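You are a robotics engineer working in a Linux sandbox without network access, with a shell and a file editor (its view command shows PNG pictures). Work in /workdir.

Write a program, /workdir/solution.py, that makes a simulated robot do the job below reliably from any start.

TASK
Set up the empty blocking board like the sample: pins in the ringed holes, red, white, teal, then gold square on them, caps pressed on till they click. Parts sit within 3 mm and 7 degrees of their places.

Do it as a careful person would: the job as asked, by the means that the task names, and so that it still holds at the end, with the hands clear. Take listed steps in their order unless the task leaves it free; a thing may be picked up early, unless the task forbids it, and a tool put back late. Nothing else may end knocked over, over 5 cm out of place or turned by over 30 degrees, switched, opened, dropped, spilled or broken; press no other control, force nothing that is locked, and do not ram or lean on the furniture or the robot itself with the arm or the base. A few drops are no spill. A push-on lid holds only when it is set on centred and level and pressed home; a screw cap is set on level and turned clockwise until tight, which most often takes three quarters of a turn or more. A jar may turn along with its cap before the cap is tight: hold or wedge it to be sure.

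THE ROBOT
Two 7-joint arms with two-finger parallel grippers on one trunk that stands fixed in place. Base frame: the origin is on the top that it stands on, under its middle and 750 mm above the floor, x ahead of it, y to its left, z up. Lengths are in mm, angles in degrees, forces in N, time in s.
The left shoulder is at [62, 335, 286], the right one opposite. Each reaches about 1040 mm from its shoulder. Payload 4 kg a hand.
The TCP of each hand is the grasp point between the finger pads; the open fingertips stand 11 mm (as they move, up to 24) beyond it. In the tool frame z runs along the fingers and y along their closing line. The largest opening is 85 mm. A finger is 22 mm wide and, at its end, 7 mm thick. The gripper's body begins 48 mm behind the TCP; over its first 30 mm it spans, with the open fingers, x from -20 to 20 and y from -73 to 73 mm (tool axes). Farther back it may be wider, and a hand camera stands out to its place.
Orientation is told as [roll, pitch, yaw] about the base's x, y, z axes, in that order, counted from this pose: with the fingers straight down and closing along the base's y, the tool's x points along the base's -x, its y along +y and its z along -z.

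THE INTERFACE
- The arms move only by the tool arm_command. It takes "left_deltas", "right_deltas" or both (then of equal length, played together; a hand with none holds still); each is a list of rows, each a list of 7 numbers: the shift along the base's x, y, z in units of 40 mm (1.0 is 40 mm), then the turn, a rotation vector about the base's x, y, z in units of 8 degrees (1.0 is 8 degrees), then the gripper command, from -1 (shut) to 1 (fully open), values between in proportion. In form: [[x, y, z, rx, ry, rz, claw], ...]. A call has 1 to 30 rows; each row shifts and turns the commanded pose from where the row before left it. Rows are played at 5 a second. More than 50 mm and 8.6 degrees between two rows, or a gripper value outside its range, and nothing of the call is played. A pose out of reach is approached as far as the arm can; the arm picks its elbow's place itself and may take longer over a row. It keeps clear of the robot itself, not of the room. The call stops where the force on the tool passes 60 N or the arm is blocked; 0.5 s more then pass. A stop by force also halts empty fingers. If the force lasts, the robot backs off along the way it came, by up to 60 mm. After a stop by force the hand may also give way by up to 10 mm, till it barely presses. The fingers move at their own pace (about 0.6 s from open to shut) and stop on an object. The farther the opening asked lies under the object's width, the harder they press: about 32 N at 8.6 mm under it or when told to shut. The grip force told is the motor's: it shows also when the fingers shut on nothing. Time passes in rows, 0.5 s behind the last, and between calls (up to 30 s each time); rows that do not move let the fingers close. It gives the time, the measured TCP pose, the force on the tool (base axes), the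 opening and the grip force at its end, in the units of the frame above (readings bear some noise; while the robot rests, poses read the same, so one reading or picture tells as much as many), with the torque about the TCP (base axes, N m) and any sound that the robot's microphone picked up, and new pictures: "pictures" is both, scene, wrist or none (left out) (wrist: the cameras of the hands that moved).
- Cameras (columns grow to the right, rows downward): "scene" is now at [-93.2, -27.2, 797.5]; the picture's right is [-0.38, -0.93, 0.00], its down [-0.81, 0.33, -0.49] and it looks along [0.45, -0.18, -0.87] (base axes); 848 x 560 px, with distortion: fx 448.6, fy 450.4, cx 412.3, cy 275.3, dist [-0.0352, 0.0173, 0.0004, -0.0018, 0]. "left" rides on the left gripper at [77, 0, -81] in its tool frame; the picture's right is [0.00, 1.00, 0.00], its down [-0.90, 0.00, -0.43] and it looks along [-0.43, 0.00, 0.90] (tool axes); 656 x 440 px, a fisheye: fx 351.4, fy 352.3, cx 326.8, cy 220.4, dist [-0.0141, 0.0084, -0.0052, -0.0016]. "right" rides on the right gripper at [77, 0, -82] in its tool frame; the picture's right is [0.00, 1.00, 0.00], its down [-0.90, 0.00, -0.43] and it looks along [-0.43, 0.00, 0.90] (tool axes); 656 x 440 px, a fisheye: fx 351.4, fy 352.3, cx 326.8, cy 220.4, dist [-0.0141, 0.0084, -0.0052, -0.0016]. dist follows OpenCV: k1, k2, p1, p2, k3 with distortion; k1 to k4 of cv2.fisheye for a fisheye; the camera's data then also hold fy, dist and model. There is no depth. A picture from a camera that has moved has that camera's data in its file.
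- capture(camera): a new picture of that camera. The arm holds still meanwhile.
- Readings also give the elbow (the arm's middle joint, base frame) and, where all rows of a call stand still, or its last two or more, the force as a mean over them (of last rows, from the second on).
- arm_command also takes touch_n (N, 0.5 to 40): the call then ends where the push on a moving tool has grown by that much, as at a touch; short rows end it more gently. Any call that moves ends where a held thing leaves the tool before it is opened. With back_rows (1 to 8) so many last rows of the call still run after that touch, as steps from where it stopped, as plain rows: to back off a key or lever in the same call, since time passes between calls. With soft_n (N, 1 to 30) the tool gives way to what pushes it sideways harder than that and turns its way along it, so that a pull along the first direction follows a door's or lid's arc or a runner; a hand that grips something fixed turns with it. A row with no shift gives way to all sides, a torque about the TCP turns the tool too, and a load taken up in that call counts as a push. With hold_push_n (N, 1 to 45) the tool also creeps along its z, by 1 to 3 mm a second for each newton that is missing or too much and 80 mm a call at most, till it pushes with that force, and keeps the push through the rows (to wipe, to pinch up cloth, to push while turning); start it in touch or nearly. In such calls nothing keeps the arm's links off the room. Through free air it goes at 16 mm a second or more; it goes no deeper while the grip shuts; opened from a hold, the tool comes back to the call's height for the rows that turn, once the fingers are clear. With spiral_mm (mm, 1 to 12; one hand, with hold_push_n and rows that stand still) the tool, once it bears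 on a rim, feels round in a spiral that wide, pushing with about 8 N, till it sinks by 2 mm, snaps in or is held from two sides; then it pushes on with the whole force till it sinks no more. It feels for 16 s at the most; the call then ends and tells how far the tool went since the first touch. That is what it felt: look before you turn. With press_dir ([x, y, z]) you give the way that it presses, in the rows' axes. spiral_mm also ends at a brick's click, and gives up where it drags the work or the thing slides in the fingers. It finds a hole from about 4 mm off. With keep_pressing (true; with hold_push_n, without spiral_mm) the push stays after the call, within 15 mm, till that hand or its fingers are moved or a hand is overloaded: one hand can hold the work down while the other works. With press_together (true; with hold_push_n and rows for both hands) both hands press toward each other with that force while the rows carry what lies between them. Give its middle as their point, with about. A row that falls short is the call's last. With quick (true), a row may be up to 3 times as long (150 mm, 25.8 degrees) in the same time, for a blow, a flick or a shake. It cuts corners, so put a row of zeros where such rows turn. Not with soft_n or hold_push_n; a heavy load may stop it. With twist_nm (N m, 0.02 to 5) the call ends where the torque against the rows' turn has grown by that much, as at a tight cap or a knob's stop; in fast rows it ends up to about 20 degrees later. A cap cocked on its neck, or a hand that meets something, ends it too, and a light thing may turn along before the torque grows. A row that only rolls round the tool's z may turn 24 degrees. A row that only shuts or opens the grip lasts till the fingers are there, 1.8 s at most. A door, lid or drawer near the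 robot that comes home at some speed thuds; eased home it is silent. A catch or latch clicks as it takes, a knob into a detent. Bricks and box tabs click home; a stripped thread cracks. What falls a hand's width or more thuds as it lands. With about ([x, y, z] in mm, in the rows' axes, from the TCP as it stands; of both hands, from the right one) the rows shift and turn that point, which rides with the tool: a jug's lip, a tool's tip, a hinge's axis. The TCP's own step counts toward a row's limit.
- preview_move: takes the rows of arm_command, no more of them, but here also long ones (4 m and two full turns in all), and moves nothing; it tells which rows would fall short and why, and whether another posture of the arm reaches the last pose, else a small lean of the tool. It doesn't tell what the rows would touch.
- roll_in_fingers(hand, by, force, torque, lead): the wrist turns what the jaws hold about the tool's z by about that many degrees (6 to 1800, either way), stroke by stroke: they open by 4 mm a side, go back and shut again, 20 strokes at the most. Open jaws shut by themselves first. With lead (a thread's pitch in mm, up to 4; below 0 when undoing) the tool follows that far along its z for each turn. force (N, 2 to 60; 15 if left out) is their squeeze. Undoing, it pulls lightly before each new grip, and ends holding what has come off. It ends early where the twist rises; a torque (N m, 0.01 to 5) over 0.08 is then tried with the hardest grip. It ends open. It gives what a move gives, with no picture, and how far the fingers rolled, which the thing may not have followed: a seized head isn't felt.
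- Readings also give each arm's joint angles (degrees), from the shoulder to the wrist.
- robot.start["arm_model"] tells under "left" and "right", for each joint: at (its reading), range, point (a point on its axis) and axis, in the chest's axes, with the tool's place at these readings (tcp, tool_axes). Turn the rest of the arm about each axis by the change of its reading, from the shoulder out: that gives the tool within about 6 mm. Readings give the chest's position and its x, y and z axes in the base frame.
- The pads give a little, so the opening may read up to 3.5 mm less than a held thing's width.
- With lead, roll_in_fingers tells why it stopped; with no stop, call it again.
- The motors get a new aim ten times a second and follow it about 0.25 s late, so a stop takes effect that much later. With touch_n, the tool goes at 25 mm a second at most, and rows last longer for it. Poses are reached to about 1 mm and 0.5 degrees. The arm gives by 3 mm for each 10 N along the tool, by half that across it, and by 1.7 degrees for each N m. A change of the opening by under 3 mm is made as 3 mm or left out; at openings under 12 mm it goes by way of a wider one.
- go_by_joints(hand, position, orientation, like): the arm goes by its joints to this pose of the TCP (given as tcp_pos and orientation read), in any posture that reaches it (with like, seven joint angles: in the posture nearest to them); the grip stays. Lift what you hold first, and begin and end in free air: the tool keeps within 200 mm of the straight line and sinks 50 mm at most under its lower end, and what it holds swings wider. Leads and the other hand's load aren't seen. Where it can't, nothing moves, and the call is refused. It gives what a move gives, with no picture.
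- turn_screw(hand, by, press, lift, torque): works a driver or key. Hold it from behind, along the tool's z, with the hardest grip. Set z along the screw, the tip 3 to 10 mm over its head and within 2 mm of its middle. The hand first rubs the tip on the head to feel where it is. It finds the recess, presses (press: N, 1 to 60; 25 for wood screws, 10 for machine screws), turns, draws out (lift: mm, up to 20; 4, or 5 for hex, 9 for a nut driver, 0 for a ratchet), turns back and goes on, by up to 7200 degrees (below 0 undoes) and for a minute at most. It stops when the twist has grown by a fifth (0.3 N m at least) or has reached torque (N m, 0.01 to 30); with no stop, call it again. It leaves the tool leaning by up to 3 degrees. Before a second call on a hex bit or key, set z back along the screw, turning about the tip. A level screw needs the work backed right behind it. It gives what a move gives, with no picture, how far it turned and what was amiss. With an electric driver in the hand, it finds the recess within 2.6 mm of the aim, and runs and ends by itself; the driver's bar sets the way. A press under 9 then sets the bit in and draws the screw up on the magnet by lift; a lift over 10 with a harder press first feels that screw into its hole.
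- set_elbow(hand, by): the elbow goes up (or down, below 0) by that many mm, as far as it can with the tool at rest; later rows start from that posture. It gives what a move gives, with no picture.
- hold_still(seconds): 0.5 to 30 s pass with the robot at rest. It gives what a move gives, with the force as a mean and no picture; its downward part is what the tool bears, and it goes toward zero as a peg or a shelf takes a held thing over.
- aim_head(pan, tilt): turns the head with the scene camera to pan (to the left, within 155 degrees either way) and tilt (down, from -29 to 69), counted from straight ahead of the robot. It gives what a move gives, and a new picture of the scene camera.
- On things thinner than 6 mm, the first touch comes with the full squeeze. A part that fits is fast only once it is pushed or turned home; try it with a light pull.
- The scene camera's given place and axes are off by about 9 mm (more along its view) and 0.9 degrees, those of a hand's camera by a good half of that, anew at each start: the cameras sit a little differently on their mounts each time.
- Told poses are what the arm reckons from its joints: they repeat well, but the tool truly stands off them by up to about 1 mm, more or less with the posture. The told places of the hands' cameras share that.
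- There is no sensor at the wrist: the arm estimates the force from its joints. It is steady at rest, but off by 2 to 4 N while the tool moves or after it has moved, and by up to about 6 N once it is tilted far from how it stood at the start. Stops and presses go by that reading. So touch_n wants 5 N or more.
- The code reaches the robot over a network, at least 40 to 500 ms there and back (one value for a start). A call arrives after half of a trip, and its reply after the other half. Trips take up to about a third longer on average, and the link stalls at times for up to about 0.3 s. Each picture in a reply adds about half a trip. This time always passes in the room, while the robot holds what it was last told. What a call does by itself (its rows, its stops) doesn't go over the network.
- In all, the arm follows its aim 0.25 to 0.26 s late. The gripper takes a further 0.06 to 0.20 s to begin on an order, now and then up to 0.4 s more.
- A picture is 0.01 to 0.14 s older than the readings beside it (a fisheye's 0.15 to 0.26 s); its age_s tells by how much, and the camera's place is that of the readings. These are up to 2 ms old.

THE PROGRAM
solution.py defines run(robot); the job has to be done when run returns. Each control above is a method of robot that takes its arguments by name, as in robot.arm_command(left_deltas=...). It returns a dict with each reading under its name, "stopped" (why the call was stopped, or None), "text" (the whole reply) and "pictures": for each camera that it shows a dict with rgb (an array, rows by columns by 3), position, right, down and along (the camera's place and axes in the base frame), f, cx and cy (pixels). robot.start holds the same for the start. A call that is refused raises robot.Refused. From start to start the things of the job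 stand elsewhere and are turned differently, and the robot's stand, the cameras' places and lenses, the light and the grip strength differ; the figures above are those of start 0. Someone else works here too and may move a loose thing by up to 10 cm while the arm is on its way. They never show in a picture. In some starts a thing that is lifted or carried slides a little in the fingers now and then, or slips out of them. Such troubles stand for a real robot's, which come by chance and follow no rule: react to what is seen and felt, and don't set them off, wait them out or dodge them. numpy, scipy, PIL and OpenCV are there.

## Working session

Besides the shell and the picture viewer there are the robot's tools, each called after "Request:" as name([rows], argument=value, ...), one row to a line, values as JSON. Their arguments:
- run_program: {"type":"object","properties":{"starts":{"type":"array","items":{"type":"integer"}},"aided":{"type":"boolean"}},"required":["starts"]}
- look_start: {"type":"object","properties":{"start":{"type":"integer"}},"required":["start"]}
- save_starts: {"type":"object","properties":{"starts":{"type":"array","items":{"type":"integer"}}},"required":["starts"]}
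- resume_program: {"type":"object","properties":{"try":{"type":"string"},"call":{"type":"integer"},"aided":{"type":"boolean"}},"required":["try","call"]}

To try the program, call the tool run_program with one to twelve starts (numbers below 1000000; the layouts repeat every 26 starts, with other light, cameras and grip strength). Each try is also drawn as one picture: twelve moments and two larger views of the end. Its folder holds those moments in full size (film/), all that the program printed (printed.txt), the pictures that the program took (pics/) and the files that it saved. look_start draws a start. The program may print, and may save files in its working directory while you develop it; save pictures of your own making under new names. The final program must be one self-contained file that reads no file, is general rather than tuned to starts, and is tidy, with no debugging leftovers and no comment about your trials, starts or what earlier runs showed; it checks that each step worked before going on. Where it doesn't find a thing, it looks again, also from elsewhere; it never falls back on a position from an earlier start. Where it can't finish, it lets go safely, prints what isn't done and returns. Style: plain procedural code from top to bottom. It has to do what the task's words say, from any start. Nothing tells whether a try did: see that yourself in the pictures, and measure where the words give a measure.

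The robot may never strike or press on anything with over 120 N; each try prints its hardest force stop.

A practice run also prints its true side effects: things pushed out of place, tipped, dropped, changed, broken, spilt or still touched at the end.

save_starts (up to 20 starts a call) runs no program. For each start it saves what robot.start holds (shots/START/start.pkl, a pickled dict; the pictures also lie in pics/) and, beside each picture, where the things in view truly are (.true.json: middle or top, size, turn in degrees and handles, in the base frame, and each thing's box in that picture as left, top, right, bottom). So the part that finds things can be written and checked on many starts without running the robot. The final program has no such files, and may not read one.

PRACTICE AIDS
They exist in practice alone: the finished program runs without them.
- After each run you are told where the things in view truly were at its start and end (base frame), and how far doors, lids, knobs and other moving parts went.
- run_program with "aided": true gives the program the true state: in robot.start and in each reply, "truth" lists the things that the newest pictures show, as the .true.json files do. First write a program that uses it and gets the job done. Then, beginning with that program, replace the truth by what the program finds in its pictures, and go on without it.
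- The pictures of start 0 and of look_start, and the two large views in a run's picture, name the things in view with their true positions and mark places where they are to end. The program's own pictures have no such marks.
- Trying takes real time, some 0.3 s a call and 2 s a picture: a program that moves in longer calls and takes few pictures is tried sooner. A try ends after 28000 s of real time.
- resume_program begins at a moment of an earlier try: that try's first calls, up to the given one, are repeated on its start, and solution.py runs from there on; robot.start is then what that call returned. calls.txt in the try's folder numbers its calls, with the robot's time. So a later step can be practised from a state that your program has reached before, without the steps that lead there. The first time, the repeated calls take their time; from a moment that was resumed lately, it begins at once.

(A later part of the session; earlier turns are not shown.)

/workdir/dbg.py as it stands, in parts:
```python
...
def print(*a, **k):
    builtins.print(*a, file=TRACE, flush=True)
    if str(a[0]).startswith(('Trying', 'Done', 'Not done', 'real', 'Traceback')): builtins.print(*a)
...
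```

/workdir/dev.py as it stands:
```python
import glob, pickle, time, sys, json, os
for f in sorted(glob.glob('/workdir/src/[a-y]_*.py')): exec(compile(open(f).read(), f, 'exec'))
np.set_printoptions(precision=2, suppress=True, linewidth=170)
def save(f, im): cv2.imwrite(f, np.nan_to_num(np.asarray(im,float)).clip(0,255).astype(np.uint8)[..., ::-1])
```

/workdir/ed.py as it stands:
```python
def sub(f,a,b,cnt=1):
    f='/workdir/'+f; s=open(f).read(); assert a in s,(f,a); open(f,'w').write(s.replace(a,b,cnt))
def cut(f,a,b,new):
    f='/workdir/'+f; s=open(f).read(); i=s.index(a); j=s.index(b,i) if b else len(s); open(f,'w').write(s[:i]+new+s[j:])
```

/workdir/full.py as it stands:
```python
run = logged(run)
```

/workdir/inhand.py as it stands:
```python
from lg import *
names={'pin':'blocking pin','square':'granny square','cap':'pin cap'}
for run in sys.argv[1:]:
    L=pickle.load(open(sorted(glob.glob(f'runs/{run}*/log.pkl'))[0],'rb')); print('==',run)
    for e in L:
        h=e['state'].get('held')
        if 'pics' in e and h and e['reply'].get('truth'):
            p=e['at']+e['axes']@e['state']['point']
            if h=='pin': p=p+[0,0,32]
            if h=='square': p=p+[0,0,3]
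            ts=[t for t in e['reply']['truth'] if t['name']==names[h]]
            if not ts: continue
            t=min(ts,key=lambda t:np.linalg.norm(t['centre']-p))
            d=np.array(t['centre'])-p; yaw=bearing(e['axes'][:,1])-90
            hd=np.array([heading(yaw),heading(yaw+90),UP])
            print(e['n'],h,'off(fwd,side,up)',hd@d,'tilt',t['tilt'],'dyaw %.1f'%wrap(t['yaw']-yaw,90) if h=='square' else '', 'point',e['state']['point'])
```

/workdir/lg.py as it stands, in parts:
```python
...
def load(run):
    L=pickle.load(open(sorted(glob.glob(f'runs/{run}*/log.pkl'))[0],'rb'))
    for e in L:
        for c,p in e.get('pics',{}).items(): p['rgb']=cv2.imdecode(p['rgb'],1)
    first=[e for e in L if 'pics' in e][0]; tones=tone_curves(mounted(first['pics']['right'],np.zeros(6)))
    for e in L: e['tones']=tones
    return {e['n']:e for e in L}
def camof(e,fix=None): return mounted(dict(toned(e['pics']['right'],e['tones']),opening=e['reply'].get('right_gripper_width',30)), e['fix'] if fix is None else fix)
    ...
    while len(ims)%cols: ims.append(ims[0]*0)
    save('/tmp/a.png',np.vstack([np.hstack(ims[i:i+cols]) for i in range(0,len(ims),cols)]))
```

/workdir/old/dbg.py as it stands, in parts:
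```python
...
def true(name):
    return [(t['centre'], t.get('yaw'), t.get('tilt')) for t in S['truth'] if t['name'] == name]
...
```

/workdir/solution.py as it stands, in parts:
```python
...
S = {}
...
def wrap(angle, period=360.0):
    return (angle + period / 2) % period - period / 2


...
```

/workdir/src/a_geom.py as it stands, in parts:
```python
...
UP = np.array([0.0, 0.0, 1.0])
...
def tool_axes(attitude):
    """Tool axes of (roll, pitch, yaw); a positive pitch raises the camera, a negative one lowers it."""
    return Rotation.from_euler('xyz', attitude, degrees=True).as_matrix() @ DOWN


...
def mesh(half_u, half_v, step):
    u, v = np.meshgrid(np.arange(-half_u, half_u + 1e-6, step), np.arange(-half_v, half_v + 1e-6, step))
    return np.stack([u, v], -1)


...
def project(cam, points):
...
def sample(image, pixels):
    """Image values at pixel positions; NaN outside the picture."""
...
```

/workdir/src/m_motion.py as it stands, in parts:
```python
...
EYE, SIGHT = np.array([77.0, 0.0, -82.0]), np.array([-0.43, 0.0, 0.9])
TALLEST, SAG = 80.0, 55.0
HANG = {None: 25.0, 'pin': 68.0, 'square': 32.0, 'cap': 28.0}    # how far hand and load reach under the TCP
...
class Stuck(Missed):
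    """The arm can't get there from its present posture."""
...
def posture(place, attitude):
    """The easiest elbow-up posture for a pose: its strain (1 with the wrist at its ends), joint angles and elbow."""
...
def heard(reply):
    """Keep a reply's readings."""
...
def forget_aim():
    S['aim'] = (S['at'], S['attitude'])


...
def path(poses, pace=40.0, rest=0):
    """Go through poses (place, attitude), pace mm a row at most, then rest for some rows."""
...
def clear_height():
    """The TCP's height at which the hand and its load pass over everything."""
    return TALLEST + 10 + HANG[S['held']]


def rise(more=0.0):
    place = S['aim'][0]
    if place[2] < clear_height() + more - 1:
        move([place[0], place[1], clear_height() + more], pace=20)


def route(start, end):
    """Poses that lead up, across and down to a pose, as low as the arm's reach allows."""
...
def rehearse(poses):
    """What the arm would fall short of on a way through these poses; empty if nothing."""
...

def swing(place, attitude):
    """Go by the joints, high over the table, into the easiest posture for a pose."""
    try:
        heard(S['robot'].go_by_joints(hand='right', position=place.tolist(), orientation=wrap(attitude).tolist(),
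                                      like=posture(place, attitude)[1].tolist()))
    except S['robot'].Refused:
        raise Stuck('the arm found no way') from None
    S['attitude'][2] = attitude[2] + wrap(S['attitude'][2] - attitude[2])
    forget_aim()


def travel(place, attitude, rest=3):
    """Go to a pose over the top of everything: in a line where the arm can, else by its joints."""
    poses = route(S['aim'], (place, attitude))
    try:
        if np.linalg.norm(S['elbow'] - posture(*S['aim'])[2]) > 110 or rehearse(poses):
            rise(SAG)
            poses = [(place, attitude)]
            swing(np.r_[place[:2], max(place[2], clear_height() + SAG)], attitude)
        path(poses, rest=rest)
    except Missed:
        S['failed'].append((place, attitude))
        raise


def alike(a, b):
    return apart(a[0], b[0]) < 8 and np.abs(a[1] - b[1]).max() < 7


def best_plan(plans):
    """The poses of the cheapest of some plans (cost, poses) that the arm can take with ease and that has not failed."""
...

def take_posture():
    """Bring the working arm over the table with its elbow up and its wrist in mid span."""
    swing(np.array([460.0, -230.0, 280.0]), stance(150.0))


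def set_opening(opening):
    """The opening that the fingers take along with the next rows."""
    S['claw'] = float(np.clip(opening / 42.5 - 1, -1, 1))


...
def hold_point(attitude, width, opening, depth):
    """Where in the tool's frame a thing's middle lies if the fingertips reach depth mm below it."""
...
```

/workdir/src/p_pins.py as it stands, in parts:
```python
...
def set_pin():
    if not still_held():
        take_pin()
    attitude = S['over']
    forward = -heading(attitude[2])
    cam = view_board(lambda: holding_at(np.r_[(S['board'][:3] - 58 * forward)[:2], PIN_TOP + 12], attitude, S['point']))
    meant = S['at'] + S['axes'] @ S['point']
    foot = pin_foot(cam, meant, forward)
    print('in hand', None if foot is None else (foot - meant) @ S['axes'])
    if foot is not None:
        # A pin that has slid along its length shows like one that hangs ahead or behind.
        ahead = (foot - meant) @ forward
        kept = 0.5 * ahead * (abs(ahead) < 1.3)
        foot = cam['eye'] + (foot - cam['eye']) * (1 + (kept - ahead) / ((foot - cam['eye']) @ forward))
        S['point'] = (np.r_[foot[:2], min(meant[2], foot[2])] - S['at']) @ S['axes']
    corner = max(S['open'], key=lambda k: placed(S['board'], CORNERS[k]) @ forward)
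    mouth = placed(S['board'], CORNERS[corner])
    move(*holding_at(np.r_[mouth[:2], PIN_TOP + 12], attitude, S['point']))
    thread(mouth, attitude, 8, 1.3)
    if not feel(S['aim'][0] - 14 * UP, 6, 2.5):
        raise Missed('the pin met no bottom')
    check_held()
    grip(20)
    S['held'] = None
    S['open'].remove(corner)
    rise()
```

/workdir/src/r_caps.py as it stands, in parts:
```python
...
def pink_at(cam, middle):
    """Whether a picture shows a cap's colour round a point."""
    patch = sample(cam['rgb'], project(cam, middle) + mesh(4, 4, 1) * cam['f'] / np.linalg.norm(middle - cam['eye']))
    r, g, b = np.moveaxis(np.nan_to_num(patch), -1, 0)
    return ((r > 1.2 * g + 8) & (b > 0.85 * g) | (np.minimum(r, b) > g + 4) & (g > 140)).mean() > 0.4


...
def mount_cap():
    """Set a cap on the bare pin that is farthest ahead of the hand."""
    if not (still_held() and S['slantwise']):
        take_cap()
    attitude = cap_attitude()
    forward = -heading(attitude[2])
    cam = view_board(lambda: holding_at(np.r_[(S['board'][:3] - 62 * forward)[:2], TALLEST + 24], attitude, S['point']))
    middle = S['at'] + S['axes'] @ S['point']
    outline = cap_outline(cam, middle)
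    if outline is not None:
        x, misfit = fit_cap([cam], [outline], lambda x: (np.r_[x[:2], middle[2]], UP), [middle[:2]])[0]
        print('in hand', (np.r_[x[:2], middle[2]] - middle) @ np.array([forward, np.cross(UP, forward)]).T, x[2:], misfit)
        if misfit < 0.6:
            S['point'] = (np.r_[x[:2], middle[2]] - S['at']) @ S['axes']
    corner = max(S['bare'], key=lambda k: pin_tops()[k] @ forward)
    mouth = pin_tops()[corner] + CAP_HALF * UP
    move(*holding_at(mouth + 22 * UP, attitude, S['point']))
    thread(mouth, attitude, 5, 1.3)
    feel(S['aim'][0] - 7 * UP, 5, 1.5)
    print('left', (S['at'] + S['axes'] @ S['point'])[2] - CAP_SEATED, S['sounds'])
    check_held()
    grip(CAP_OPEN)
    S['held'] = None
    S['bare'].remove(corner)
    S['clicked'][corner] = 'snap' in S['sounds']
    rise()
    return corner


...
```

View /workdir/runs/015_start0/film.png

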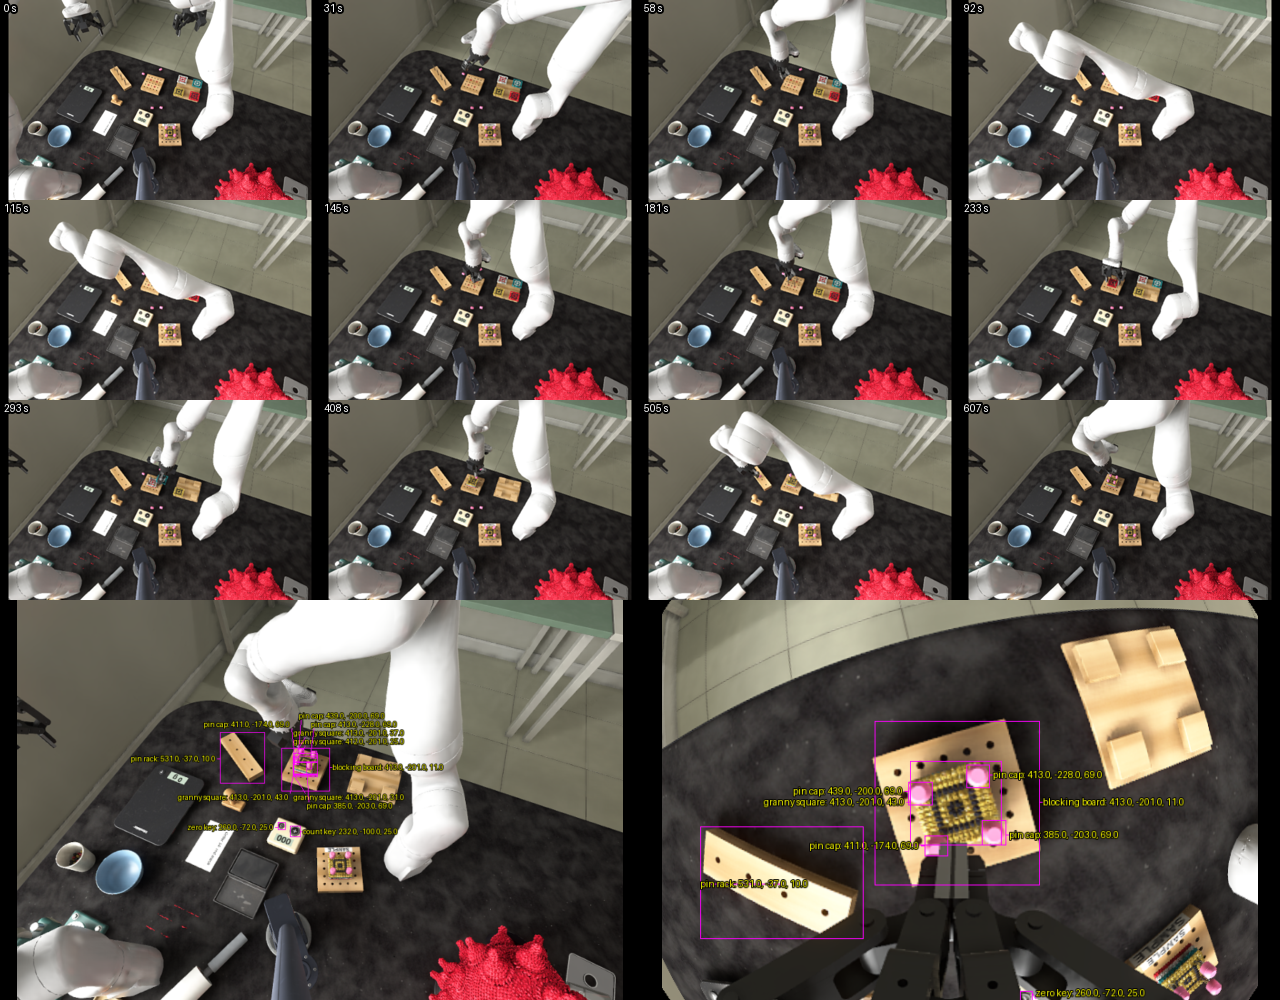

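```bash
cd /workdir; for s in 0 5 6 12; do echo == $s; grep -E "^(thread|in hand|left|press|stack|Trying)" runs/015_start$s/trace.txt | cut -c1-110 | sed -E 's/([0-9]\.[0-9]{2})[0-9]+/\1/g' | paste -sd'|' | fold -w 4000; done
```

```text
== 0
in hand [-1.    0.63  0.  ]|thread [0. 0.] True -1.03 |thread [1.3 0. ] True 0.06 |thread [0.65 1.13] True 0.36 |thread [-0.65  1.13] True 0.16 |thread [-1.3  0. ] False -8.23 |in hand [ 5.   -0.24  0.03]|thread [0. 0.] False -8.22 |in hand [-0.   0.5  0. ]|thread [0. 0.] True -0.91 |thread [1.3 0. ] True 0.38 |thread [0.65 1.13] True 0.28 |thread [-0.65  1.13] True 0.08 |thread [-1.3  0. ] False -7.21 |in hand [-0.   -0.75 -0.  ]|thread [0. 0.] False -7.55 |in hand [-0.3   0.26 -1.09 -1.25 -2.34] 0.75|thread [0. 0.] False -11.98 |stack [ 0.26 -0.43 -1.94  0.  ] 0.71 red|in hand [ 0.42 -0.23 -1.15  0.16 -3.04] 0.75|thread [0. 0.] False -11.55 |stack [ 0.79 -0.14 -0.26  0.33] 0.78 white|in hand [-0.07 -0.39 -0.31 -1.36 -0.89] 0.77|thread [0. 0.] False -11.90 |stack [ 0.08 -0.53 -1.69 -0.88] 0.78 teal|in hand [ 0.66 -0.33 -1.02 -0.57 -1.68] 0.74|thread [0. 0.] False -11.71 |stack [-0.58  0.38 -1.32 -0.28] 0.77 gold|in hand [-0.13  0.04] [-0.28] 0.24|thread [0. 0.] False -5.49 |left 0.00 |press 10 True -0.01 |press 20 True -1.41 snap|in hand [0.12 0.07] [-0.36] 0.21|thread [0. 0.] False -4.23 |left 0.79 |press 10 True -0.21 |press 20 True -1.21 snap|in hand [-0.96  0.16] [-0.31] 0.17|thread [0. 0.] False -4.36 |left 0.61 |press 10 True -0.21 |press 20 True -1.41 snap|in hand [0.34 0.2 ] [-0.3] 0.18|thread [0. 0.] False -4.72 |left 0.18 |press 10 True -0.11 |press 20 False -2.11 snap
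== 5
in hand [-0.13  1.    0.  ]|thread [0. 0.] False -8.29 |in hand [-0.75  1.   -0.  ]|thread [0. 0.] False -8.31 |in hand [-0.37  1.38 -0.  ]|thread [0. 0.] False -8.10 |in hand [-0.51  1.37 -0.  ]|thread [0. 0.] False -8.34 |in hand [-0.62 -0.15 -0.33  0.76 -4.39] 0.77|thread [0. 0.] False -12.32 |stack [ 0.94  0.37 -0.85 -1.13] 0.67 red|in hand [-0.46 -0.7   1.04  1.21  0.27] 0.78|thread [0. 0.] False -12.36 |stack [0.01 0.35 0.33 0.42] 0.73 white|in hand [-0.56 -0.5   1.13  1.15  1.21] 0.83|thread [0. 0.] False -11.17 |stack [-0.44 -0.32 -2.25  0.06] 0.79 teal|in hand [-0.62 -0.79 -0.18  0.46 -2.57] 0.77|thread [0. 0.] False -11.89 |stack [ 0.25  0.25 -1.3   0.06] 0.74 gold|Trying again: the cap no longer lies there.|Trying again: the cap no longer lies there.|Trying again: the cap no longer lies there.|in hand [2.29 0.32] [0.82] 1.15|thread [0. 0.] False -4.90 |left 0.05 |press 10 True -0.31 |press 20 True -1.51 snap|in hand [1.92 0.25] [1.08] 1.10|thread [0. 0.] False -5.60 |left 0.19 |press 10 True -0.21 |press 20 True -1.51 snap|Trying again: the cap no longer lies there.|Trying again: the cap no longer lies there.|Trying again: the cap no longer lies there.|Trying again: the cap no longer lies there.|Trying again: the cap no longer lies there.
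== 6
in hand [-0.38  0.62  0.  ]|thread [0. 0.] False -8.48 |in hand [-0.75  0.75 -0.  ]|thread [0. 0.] True -1.17 |thread [1.3 0. ] True 0.32 |thread [0.65 1.13] True 0.02 |thread [-0.65  1.13] False -7.47 |in hand [-0.38  0.87  0.  ]|thread [0. 0.] False -7.88 |in hand [-0.63  0.62  0.  ]|thread [0. 0.] False -7.91 |Trying again: the arm found no way.|in hand [-0.26 -0.91 -0.59 -0.3   0.18] 0.81|thread [0. 0.] False -11.88 |stack [ 0.5   0.87  0.52 -0.85] 0.68 red|Trying again: the arm found no way.|in hand [-0.97  0.73  0.55 -1.07 -1.27] 0.77|thread [0. 0.] False -11.65 |stack [ 0.09 -0.89 -1.24 -0.58] 0.74 white|in hand [-0.55  0.07  1.8   1.29  1.24] 0.84|thread [0. 0.] False -11.70 |stack [-0.1  -1.22 -2.71  0.02] 0.78 teal|in hand [-0.88  0.43  0.8  -0.92  0.88] 0.77|thread [0. 0.] False -11.78 |stack [-0.23  1.12 -1.55  0.09] 0.73 gold|in hand [-1.69 -0.84] [-0.16] 0.16|thread [0. 0.] False -5.09 |left 0.23 |press 10 True -0.11 |press 20 False -2.01 snap|in hand [-1.55 -0.79] [-0.04] 0.22|thread [0. 0.] False -5.13 |left -0.86 |press 10 True -0.21 |press 20 False -2.11 snap|in hand [-3.11 -0.62] [-0.09] 0.30|thread [0. 0.] False -4.82 |left -0.37 |press 10 True -0.11 |press 20 False -2.01 snap|Trying again: the cap no longer lies there.|in hand [-1.61 -0.35] [-0.02] 0.19|thread [0. 0.] False -5.04 |left -0.28 |press 10 True -0.01 |press 20 True -1.21 snap
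== 12
in hand [-0.25 -1.38 -0.  ]|thread [0. 0.] False -7.57 |in hand [-0.25 -1.25  0.  ]|thread [0. 0.] False -7.96 |in hand [-0.63 -1.25 -0.  ]|thread [0. 0.] False -8.03 |in hand [-0.25 -1.25 -0.  ]|thread [0. 0.] True -1.10 |thread [1.3 0. ] True -0.10 |thread [0.65 1.13] True -1.50 |thread [-0.65  1.13] True -0.20 |thread [-1.3  0. ] False -8.20 |in hand [ 2.08  0.21 -1.21  0.27 -0.28] 0.74|thread [0. 0.] False -11.62 |stack [-0.13 -0.06 -1.26  0.25] 0.72 red|in hand [ 1.85  0.48 -1.24 -0.65 -2.6 ] 0.72|thread [0. 0.] False -11.73 |stack [ 0.14 -0.   -0.28 -0.25] 0.79 white|in hand [ 1.99  0.37 -1.21 -0.16 -4.94] 0.74|thread [0. 0.] False -12.32 |stack [ 0.17 -0.21 -1.29 -1.28] 0.77 teal|in hand [ 1.72  0.72 -0.7   0.79 -0.81] 0.76|thread [0. 0.] False -11.70 |stack [ 0.47 -0.06 -0.76 -0.33] 0.76 gold|in hand [2.38 0.32] [1.08] 0.97|thread [0. 0.] False -4.90 |left -1.55 |press 10 True -0.31 snap|in hand [2.67 0.81] [0.94] 0.93|thread [0. 0.] False -5.31 |left -0.92 |press 10 True -0.41 |press 20 True -1.51 snap|in hand [2.38 0.22] [1.06] 0.97|thread [0. 0.] False -4.62 |left -0.51 |press 10 True -0.21 snap|in hand [2.48 0.52] [1.06] 0.97|thread [0. 0.] False -4.99 |left -0.49 |press 10 True -0.31 |press 20 True -1.81 snap
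```

```bash
cd /workdir && grep -B1 "no longer" runs/015_start5/trace.txt | grep capture | paste -sd' '; grep -B1 "no longer" runs/015_start6/trace.txt | grep capture; grep -B1 "in hand" runs/015_start5/trace.txt | grep capture | tail -2;  grep -B1 "in hand" runs/015_start12/trace.txt | grep capture | tail -4; grep -B1 "in hand" runs/015_start6/trace.txt | grep capture | tail -4; grep -B4 -A6 "found no way" runs/015_start6/trace.txt | cut -c1-260; python3 inhand.py 015_start0 015_start5 015_start6 015_start12 | cut -c1-80 | grep -v square
```

```text
  #250 capture take_cap/grasp_cap/look   #281 capture take_cap/grasp_cap/look   #311 capture take_cap/grasp_cap/look   #483 capture take_cap/grasp_cap/look   #513 capture take_cap/grasp_cap/look   #543 capture take_cap/grasp_cap/look   #573 capture take_cap/grasp_cap/look   #603 capture take_cap/grasp_cap/look
  #411 capture lay_on_rack/grasp_cap/look
  #372 capture mount_cap/view_board/look
  #428 capture mount_cap/view_board/look
  #245 capture mount_cap/view_board/look
  #289 capture mount_cap/view_board/look
  #335 capture mount_cap/view_board/look
  #387 capture mount_cap/view_board/look
  #270 capture mount_cap/view_board/look
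  #323 capture mount_cap/view_board/look
  #387 capture mount_cap/view_board/look
  #457 capture mount_cap/view_board/look
  #124 lay_square/take_square/grip t 193.1 [219.3, -391.9, 35.6] [0.0, 20.0, -9.2] F [0.1, 2.3, 2.4] w 56.0 27.0 J [21, 44, 54, 140, -43, 41, -119]   
  #125 lay_square/take_square t 194.2 [219.0, -391.8, 55.8] [0.0, 20.0, -9.1] F [-0.5, 1.0, 1.2] w 56.0 27.0 J [24, 40, 58, 139, -38, 44, -122]   
  #126 preview view_board/travel/rehearse right hand would fall short: row 8, 9 (row 8: joint 6, 7 at its end (1 is at the shoulder); short by 12.0 mm and 3.0 degrees; another posture of the arm reaches the last pose)
  #127 view_board/travel/rise t 196.7 [219.6, -391.8, 177.0] [0.0, 20.0, -9.2] F [-0.6, 1.9, 0.5] w 56.0 26.9 J [47, 22, 82, 131, -14, 65, -143]   
Trying again: the arm found no way.
  #128 get_clear/take_posture/swing t 203.1 [459.9, -230.0, 280.5] [-0.1, 0.0, 150.0] F [-0.8, 1.5, 0.5] w 56.0 26.8 J [15, 16, 2, 93, -1, 71, -43]   
  #130 lay_square/view_board/travel t 208.3 [448.4, -301.5, 105.4] [0.1, 20.3, -78.3] F [-0.3, 0.5, 2.3] w 56.0 26.8 J [-33, 36, -32, 109, -2, 45, 108]   
  #131 capture lay_square/view_board/look
in hand [-0.26 -0.91 -0.59 -0.3   0.18] 0.8114137026244304
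  #132 lay_square t 210.3 [434.8, -237.2, 107.6] [0.0, 19.8, -78.4] F [1.0, 0.1, 1.8] w 56.0 27.1 J [-25, 34, -33, 113, -3, 40, 100]   
  #133 lay_square/thread t 211.8 [435.1, -237.6, 103.3] [0.1, 19.9, -78.4] F [0.1, -0.2, 2.2] w 56.0 26.9 J [-25, 35, -33, 113, -3, 39, 100]   
--
  #149 take_square/close_in/feel t 238.5 [321.5, -316.0, 35.4] [0.0, 20.0, 81.1] F [0.3, 0.9, 1.7] w 68.8 0.1 J [-112, -94, -73, 132, -70, 88, -33]   
  #150 lay_square/take_square/grip t 240.4 [321.3, -316.0, 36.3] [0.0, 20.0, 81.1] F [-0.4, 1.3, 0.9] w 56.4 26.3 J [-112, -94, -73, 132, -70, 88, -33]   
  #151 lay_square/take_square t 241.6 [321.2, -316.3, 55.2] [0.0, 20.0, 81.1] F [-1.3, 1.0, -0.6] w 56.4 26.9 J [-112, -91, -71, 132, -67, 88, -33]   
  #152 view_board/travel/rise t 243.7 [321.4, -315.2, 177.0] [0.0, 19.9, 81.0] F [0.0, 1.6, -1.4] w 56.4 26.5 J [-112, -78, -57, 124, -49, 93, -32]   
Trying again: the arm found no way.
  #153 get_clear/take_posture/swing t 250.6 [459.9, -229.2, 280.1] [0.1, 0.3, 149.8] F [-0.6, 1.9, 2.0] w 56.0 27.1 J [14, 16, 0, 93, 0, 71, -44]   
  #155 lay_square/view_board/travel t 253.8 [420.5, -173.4, 106.1] [-0.1, 19.8, 102.2] F [0.9, 2.0, 0.4] w 56.0 26.6 J [55, 34, 25, 109, 6, 47, -115]   
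  #156 capture lay_square/view_board/look
in hand [-0.97  0.73  0.55 -1.07 -1.27] 0.7770823411624255
  #157 lay_square t 255.8 [434.6, -237.0, 107.7] [-0.1, 19.7, 101.7] F [0.5, 2.0, -1.1] w 56.0 26.4 J [48, 32, 27, 113, 8, 42, -108]   
  #158 lay_square/thread t 257.3 [435.0, -236.5, 102.7] [0.0, 19.8, 101.8] F [0.6, 2.2, -0.8] w 56.0 26.7 J [48, 33, 27, 113, 8, 42, -109]   
== 015_start0
43 pin off(fwd,side,up) [1.14 0.54 0.2 ] tilt 0  point [ 0.51  0.   66.3 ]
73 pin off(fwd,side,up) [  0.96  -0.24 -12.2 ] tilt 0  point [-0.35 -0.   65.8 ]
91 pin off(fwd,side,up) [ 0.55 -0.25 -0.1 ] tilt 0  point [-0.25  0.   65.6 ]
121 pin off(fwd,side,up) [-0.28  0.34  0.2 ] tilt 0  point [-0.08 -0.   65.5 ]
243 cap off(fwd,side,up) [0.07 0.72 0.6 ] tilt 90  point [-0.73  0.   19.1 ]
260 cap off(fwd,side,up) [0.8  0.2  0.16] tilt 1  point [ 6.27 -0.   20.21]
290 cap off(fwd,side,up) [ 0.25 -0.11  0.99] tilt 89  point [-1.01  0.   18.4 ]
306 cap off(fwd,side,up) [ 0.2   0.03 -0.2 ] tilt 1  point [ 7.54  0.   20.27]
335 cap off(fwd,side,up) [-0.46 -0.14  1.7 ] tilt 90  point [-1.84 -0.   18.41]
351 cap off(fwd,side,up) [ 1.55  0.09 -0.69] tilt 1  point [ 6.21  0.   20.37]
381 cap off(fwd,side,up) [-0.72  0.13  0.6 ] tilt 92  point [ 3.03 -0.   20.08]
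397 cap off(fwd,side,up) [-0.1   0.82 -0.08] tilt 1  point [ 7.09 -0.   20.22]
== 015_start5
45 pin off(fwd,side,up) [-0.04 -0.15  0.2 ] tilt 0  point [-0.18  0.   66.1 ]
63 pin off(fwd,side,up) [ 0.6  -0.69  0.7 ] tilt 0  point [-0.04  0.   65.5 ]
81 pin off(fwd,side,up) [-0.38 -0.18 -0.2 ] tilt 0  point [-0.42  0.   65.7 ]
99 pin off(fwd,side,up) [ 0.26 -0.46  0.3 ] tilt 0  point [ 0.29  0.   66.1 ]
240 cap off(fwd,side,up) [-0.43  0.34  1.3 ] tilt 90  point [-0.56  0.   18.8 ]
271 cap off(fwd,side,up) [-1.02 -0.15  1.1 ] tilt 90  point [-0.45  0.   18.5 ]
301 cap off(fwd,side,up) [-1.06  0.23  0.9 ] tilt 89  point [-0.66  0.   18.2 ]
339 cap off(fwd,side,up) [-0.36  0.07  1.46] tilt 90  point [-1.07 -0.   21.46]
356 cap off(fwd,side,up) [-0.6   0.21  0.8 ] tilt 90  point [-1.33  0.   18.8 ]
372 cap off(fwd,side,up) [0.82 0.04 0.15] tilt 1  point [ 6.6  -0.   20.24]
413 cap off(fwd,side,up) [-0.9   0.19  0.7 ] tilt 90  point [ 0.75 -0.   18.8 ]
428 cap off(fwd,side,up) [ 1.5  -0.59 -0.29] tilt 0  point [ 6.76 -0.   20.11]
473 cap off(fwd,side,up) [-1.17 -0.72 -0.3 ] tilt 90  point [-3.49 -0.   20.61]
503 cap off(fwd,side,up) [-0.78 -0.59  0.19] tilt 89  point [-1.25 -0.   18.6 ]
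533 cap off(fwd,side,up) [-1.47 -0.55 -0.2 ] tilt 90  point [-1.02  0.   18.1 ]
563 cap off(fwd,side,up) [-0.92 -0.2   1.1 ] tilt 89  point [-0.59 -0.   18.1 ]
593 cap off(fwd,side,up) [-0.53 -0.26  1.1 ] tilt 90  point [-0.94  0.   19.6 ]
623 cap off(fwd,side,up) [-1.22 -0.41 -5.81] tilt 89  point [-0.98 -0.   18.79]
== 015_start6
43 pin off(fwd,side,up) [-0.91 -0.48  0.4 ] tilt 0  point [ 0.12 -0.   65.4 ]
61 pin off(fwd,side,up) [-0.89 -0.2   0.5 ] tilt 0  point [-0.21  0.   65.6 ]
88 pin off(fwd,side,up) [-1.19  0.4   0.1 ] tilt 0  point [-0.17 -0.   65.8 ]
106 pin off(fwd,side,up) [-0.37 -0.16  0.4 ] tilt 0  point [-0.32  0.   65.9 ]
236 cap off(fwd,side,up) [-1.97 -0.03  1.  ] tilt 92  point [ 0.6 -0.  18.6]
254 cap off(fwd,side,up) [-1.11  0.45  0.3 ] tilt 90  point [-1.25 -0.   19.4 ]
270 cap off(fwd,side,up) [0.54 0.2  0.46] tilt 2  point [ 6.54  0.   21.06]
307 cap off(fwd,side,up) [ 0.81 -0.57  0.6 ] tilt 90  point [-0.78  0.   18.6 ]
323 cap off(fwd,side,up) [0.47 0.41 1.31] tilt 1  point [ 7.04  0.   19.08]
371 cap off(fwd,side,up) [-0.82  0.22 -0.35] tilt 90  point [ 4.45  0.   22.48]
387 cap off(fwd,side,up) [2.22 0.28 0.2 ] tilt 1  point [ 6.08 -0.   20.27]
441 cap off(fwd,side,up) [0.35 0.16 0.3 ] tilt 90  point [-1.38 -0.   18.9 ]
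457 cap off(fwd,side,up) [0.72 0.   0.79] tilt 0  point [ 6.56  0.   19.89]
== 015_start12
44 pin off(fwd,side,up) [-1.3  -0.02 -0.1 ] tilt 0  point [ 0.01 -0.   65.9 ]
62 pin off(fwd,side,up) [-1.51  0.07  0.1 ] tilt 0  point [-0.35  0.   66.  ]
80 pin off(fwd,side,up) [0.08 0.06 0.3 ] tilt 0  point [ 0.32 -0.   66.1 ]
98 pin off(fwd,side,up) [-1.12 -0.29 -0.2 ] tilt 0  point [ 0.15 -0.   66.3 ]
229 cap off(fwd,side,up) [1.63 0.49 0.9 ] tilt 92  point [-1.18 -0.   18.6 ]
245 cap off(fwd,side,up) [-0.49  0.32  1.02] tilt 0  point [ 6.74 -0.   19.78]
273 cap off(fwd,side,up) [ 2.91 -0.22  0.8 ] tilt 92  point [-0.49 -0.   18.6 ]
289 cap off(fwd,side,up) [-0.51  0.2   0.75] tilt 0  point [ 6.29  0.   19.99]
319 cap off(fwd,side,up) [ 1.14 -0.25  0.9 ] tilt 90  point [-0.88 -0.   18.  ]
335 cap off(fwd,side,up) [0.1  0.23 1.12] tilt 1  point [ 7.11  0.   20.09]
371 cap off(fwd,side,up) [1.2  0.13 3.15] tilt 90  point [-1.96 -0.   21.64]
387 cap off(fwd,side,up) [0.07 0.08 0.43] tilt 1  point [ 6.92  0.   20.35]
```

```bash
cd /workdir && cat > crop.py <<'E'
from lg import *
# crop.py scale x0,y0,x1,y1 cols run:n ...
sc=float(sys.argv[1]); c=[int(v) for v in sys.argv[2].split(',')]; cols=int(sys.argv[3]); ims=[]; cache={}
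for a in sys.argv[4:]:
    run,n=a.split(':')
    if run not in cache: cache={run:load(run)}
    im=cv2.resize(camof(cache[run][int(n)])['rgb'][c[1]:c[3],c[0]:c[2]],None,fx=sc,fy=sc,interpolation=cv2.INTER_CUBIC if sc>1 else cv2.INTER_AREA)
    cv2.putText(im,a,(4,14),0,0.5,(255,255,0),1); ims.append(im)
while len(ims)%cols: ims.append(ims[0]*0)
save('/tmp/a.png',np.vstack([np.hstack(ims[i:i+cols]) for i in range(0,len(ims),cols)]))
E
python3 crop.py 2.5 247,180,407,320 3 015_start5:250 015_start5:483 015_start5:372 015_start6:411 015_start6:387 015_start12:245; sed -n '/#136/,/#149/p' runs/015_start6/trace.txt | cut -c1-230
```

```text
  #136 lay_square/grip t 219.2 [435.5, -237.1, 44.3] [0.0, 19.9, -78.4] F [-0.2, 0.6, 4.2] w 65.9 0.1 J [-22, 42, -30, 115, 0, 30, 100]   
  #137 lay_square/rise t 220.7 [434.4, -237.3, 115.0] [0.1, 19.8, -78.4] F [-2.7, 0.9, 2.3] w 65.9 0.1 J [-26, 34, -34, 112, -2, 41, 100]   
  #138 lay_square t 221.8 [434.6, -237.2, 115.2] [0.0, 19.9, -78.4] F [-1.9, 0.3, 2.3] w 65.9 0.1 J [-26, 34, -34, 112, -3, 41, 100]   
  #139 capture lay_square/look
stack [ 0.5   0.87  0.52 -0.85] 0.6806654611939531 red
  #142 find_square/look_at/travel t 225.8 [327.1, -340.9, 114.9] [0.0, 19.9, -78.4] F [1.5, 2.1, 1.7] w 68.8 0.0 J [-51, 26, -38, 128, -3, 40, 119]   
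  #143 capture find_square/look_at/look
  #146 lay_square/take_square/travel t 232.4 [323.6, -324.2, 254.5] [0.0, 20.1, 145.2] F [0.7, 0.3, -0.6] w 68.8 0.1 J [-90, -49, -48, 130, -41, 69, 22]   
  #147 lay_square/take_square/travel t 236.4 [322.1, -316.3, 56.9] [0.0, 20.0, 81.1] F [0.7, 1.2, 0.3] w 68.8 0.0 J [-112, -91, -70, 132, -67, 89, -32]   
  #148 capture lay_square/take_square/look
  #149 take_square/close_in/feel t 238.5 [321.5, -316.0, 35.4] [0.0, 20.0, 81.1] F [0.3, 0.9, 1.7] w 68.8 0.1 J [-112, -94, -73, 132, -70, 88, -33]   
```

View /tmp/a.png

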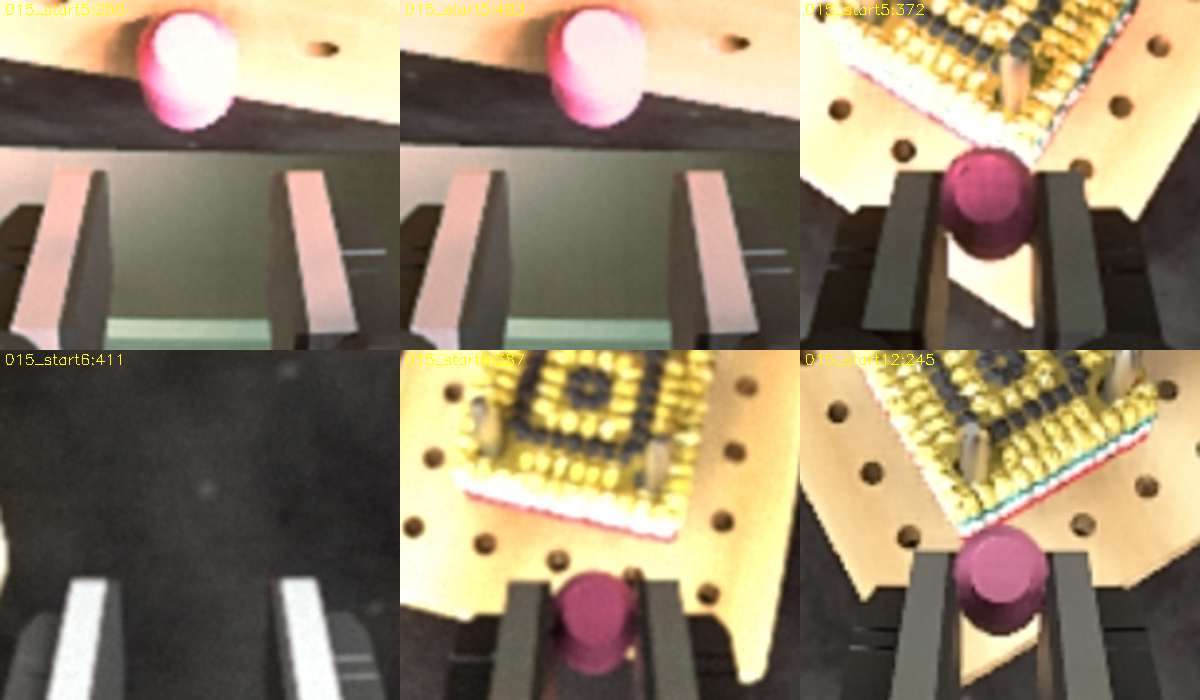

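```bash
cd /workdir && cat > t10.py <<'E'
from lg import *
for run in sys.argv[1:]:
    L=load(run); out=[]
    for n,e in L.items():
        if 'pics' in e and 'grasp_cap' in e['who']:
            cam=camof(e)
            # expected middle: from next held state
            pose=e['state']['aim']; 
            nxt=[L[k] for k in range(n,n+5) if k in L and L[k]['state'].get('held')=='cap']
            pt=nxt[0]['state']['point'] if nxt else hold_point(pose[1],14,23,6)
            mid=pose[0]-20*UP+tool_axes(pose[1])@pt
            patch = sample(cam['rgb'], project(cam, mid) + mesh(7, 7, 1) * cam['f'] / np.linalg.norm(mid - cam['eye']))
            r, g, b = np.moveaxis(np.nan_to_num(patch), -1, 0)
            m=((r > 1.2 * g + 8) & (b > 0.85 * g) | (np.minimum(r, b) > g + 4) & (g > 140))
            out.append('%d:%.2f/%.2f'%(n,m[3:-3,3:-3].mean(),m.mean()))
    print(run,*out)
E
python3 t10.py 015_start0 015_start5 015_start6 015_start12
```

```text
015_start0 237:1.00/0.96 253:1.00/0.87 283:1.00/0.99 300:1.00/0.76 329:1.00/0.98 345:1.00/0.76 374:1.00/0.99 391:1.00/0.75
015_start5 234:0.90/0.87 250:0.11/0.37 265:0.79/0.61 281:0.21/0.44 295:0.91/0.73 311:0.16/0.35 332:1.00/0.97 349:0.74/0.64 366:1.00/0.72 407:0.89/0.78 422:1.00/0.73 467:0.65/0.57 483:0.22/0.40 497:0.79/0.63 513:0.17/0.39 527:0.67/0.54 543:0.16/0.38 557:0.74/0.56 573:0.15/0.35 587:0.79/0.67 603:0.19/0.39 617:0.52/0.36 633:0.23/0.37
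015_start6 229:1.00/1.00 247:0.78/0.68 264:1.00/0.76 301:1.00/1.00 317:1.00/0.71 364:0.80/0.80 381:1.00/0.75 411:0.00/0.00 434:1.00/0.97 451:1.00/0.76
015_start12 223:1.00/0.99 239:1.00/0.77 267:1.00/0.99 283:1.00/0.75 313:1.00/0.93 329:1.00/0.75 365:1.00/0.98 381:1.00/0.76
```

```bash
cd /workdir && python3 - <<'E'
from dev import *
for s in (0,6,12):
    seen={}
    for f in glob.glob(f'shots/{s}/pics/*.true.json'):
        T=json.load(open(f)); T=T if isinstance(T,list) else T['things']
        for t in T: seen[(t['name'],tuple(np.round(t['centre'])))]=t
    print(s,'; '.join('%s %s %s'%(k[0],np.array(k[1]).astype(int).tolist(),np.round(t.get('size',[0])).astype(int).tolist()) for k,t in seen.items() if k[0] not in('pin cap','blocking pin','granny square')))
E
```

```text
0 blocking board [412, -201, 11] [110, 110, 22]; pin rack [531, -36, 10] [180, 50, 20]; drying stand [308, -383, 8] [140, 140, 16]; rubber stamp [382, 28, 39] [62, 32, 78]
6 blocking board [435, -237, 11] [110, 110, 22]; rubber stamp [382, 28, 39] [62, 32, 78]; index card [290, 120, 0] [127, 76, 0]; zero key [260, -72, 25] [0]
12 blocking board [356, -184, 11] [110, 110, 22]; pin rack [549, -56, 10] [180, 50, 20]; rubber stamp [382, 28, 39] [62, 32, 78]; drying stand [256, -340, 8] [140, 140, 16]
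```

View /workdir/start0/pics/000_scene.png

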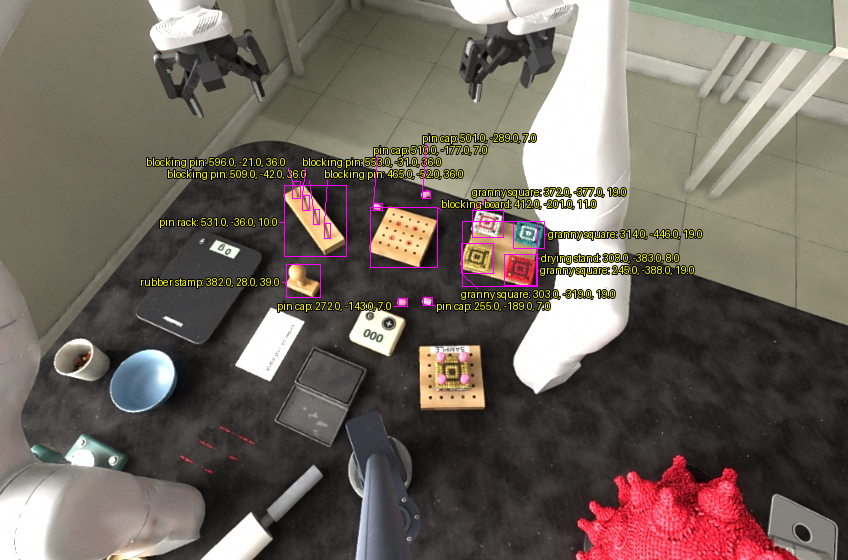

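```bash
cd /workdir && python3 - <<'E'
from ed import *
f='src/m_motion.py'
cut(f,'def swing(','def alike(','''def swing(place, attitude):
    """Go by the joints into the easiest posture for a pose; False if the arm finds no way."""
    try:
        heard(S['robot'].go_by_joints(hand='right', position=place.tolist(), orientation=wrap(attitude).tolist(),
                                      like=posture(place, attitude)[1].tolist()))
    except S['robot'].Refused as why:
        print('refused', place, attitude, why)
        return False
    S['attitude'][2] = attitude[2] + wrap(S['attitude'][2] - attitude[2])
    forget_aim()
    return True


def travel(place, attitude, rest=3):
    """Go to a pose over the top of everything: in a line where that keeps the elbow up, else by the joints."""
    poses = route(S['aim'], (place, attitude))
    sagged = np.linalg.norm(S['elbow'] - posture(*S['aim'])[2]) > 110
    try:
        if sagged or abs(attitude[2] - S['aim'][1][2]) > 70 or rehearse(poses):
            rise(SAG)
            poses, above = [(place, attitude)], (np.r_[place[:2], max(place[2], clear_height() + SAG)], attitude)
            if not (swing(*above) or swing(*HOME) and swing(*above)):
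                raise Stuck('the arm found no way')
        path(poses, rest=rest)
    except Missed:
        S['failed'].append((place, attitude))
        raise


''')
cut(f,'def take_posture(','def set_opening(','')
sub(f,"TALLEST, SAG","HOME = np.array([460.0, -230.0, 280.0]), np.array([0.0, 0.0, 180.0])\nTALLEST, SAG")
sub('src/s_run.py','take_posture()','swing(*HOME)',5)
sub('src/p_pins.py','PIN_TOP + 12], attitude, S[\'point\']))\n    meant','PIN_TOP + 16], attitude, S[\'point\']))\n    meant')
f='src/r_caps.py'
sub(f,'mesh(4, 4, 1)','mesh(7, 7, 1)'); sub(f,'.mean() > 0.4','.mean() > 0.2'); sub(f,'62 * forward','74 * forward')
E
./mk.sh full.py && python3 -c "import ast;ast.parse(open('solution.py').read())"
```

```text
(no output)
```

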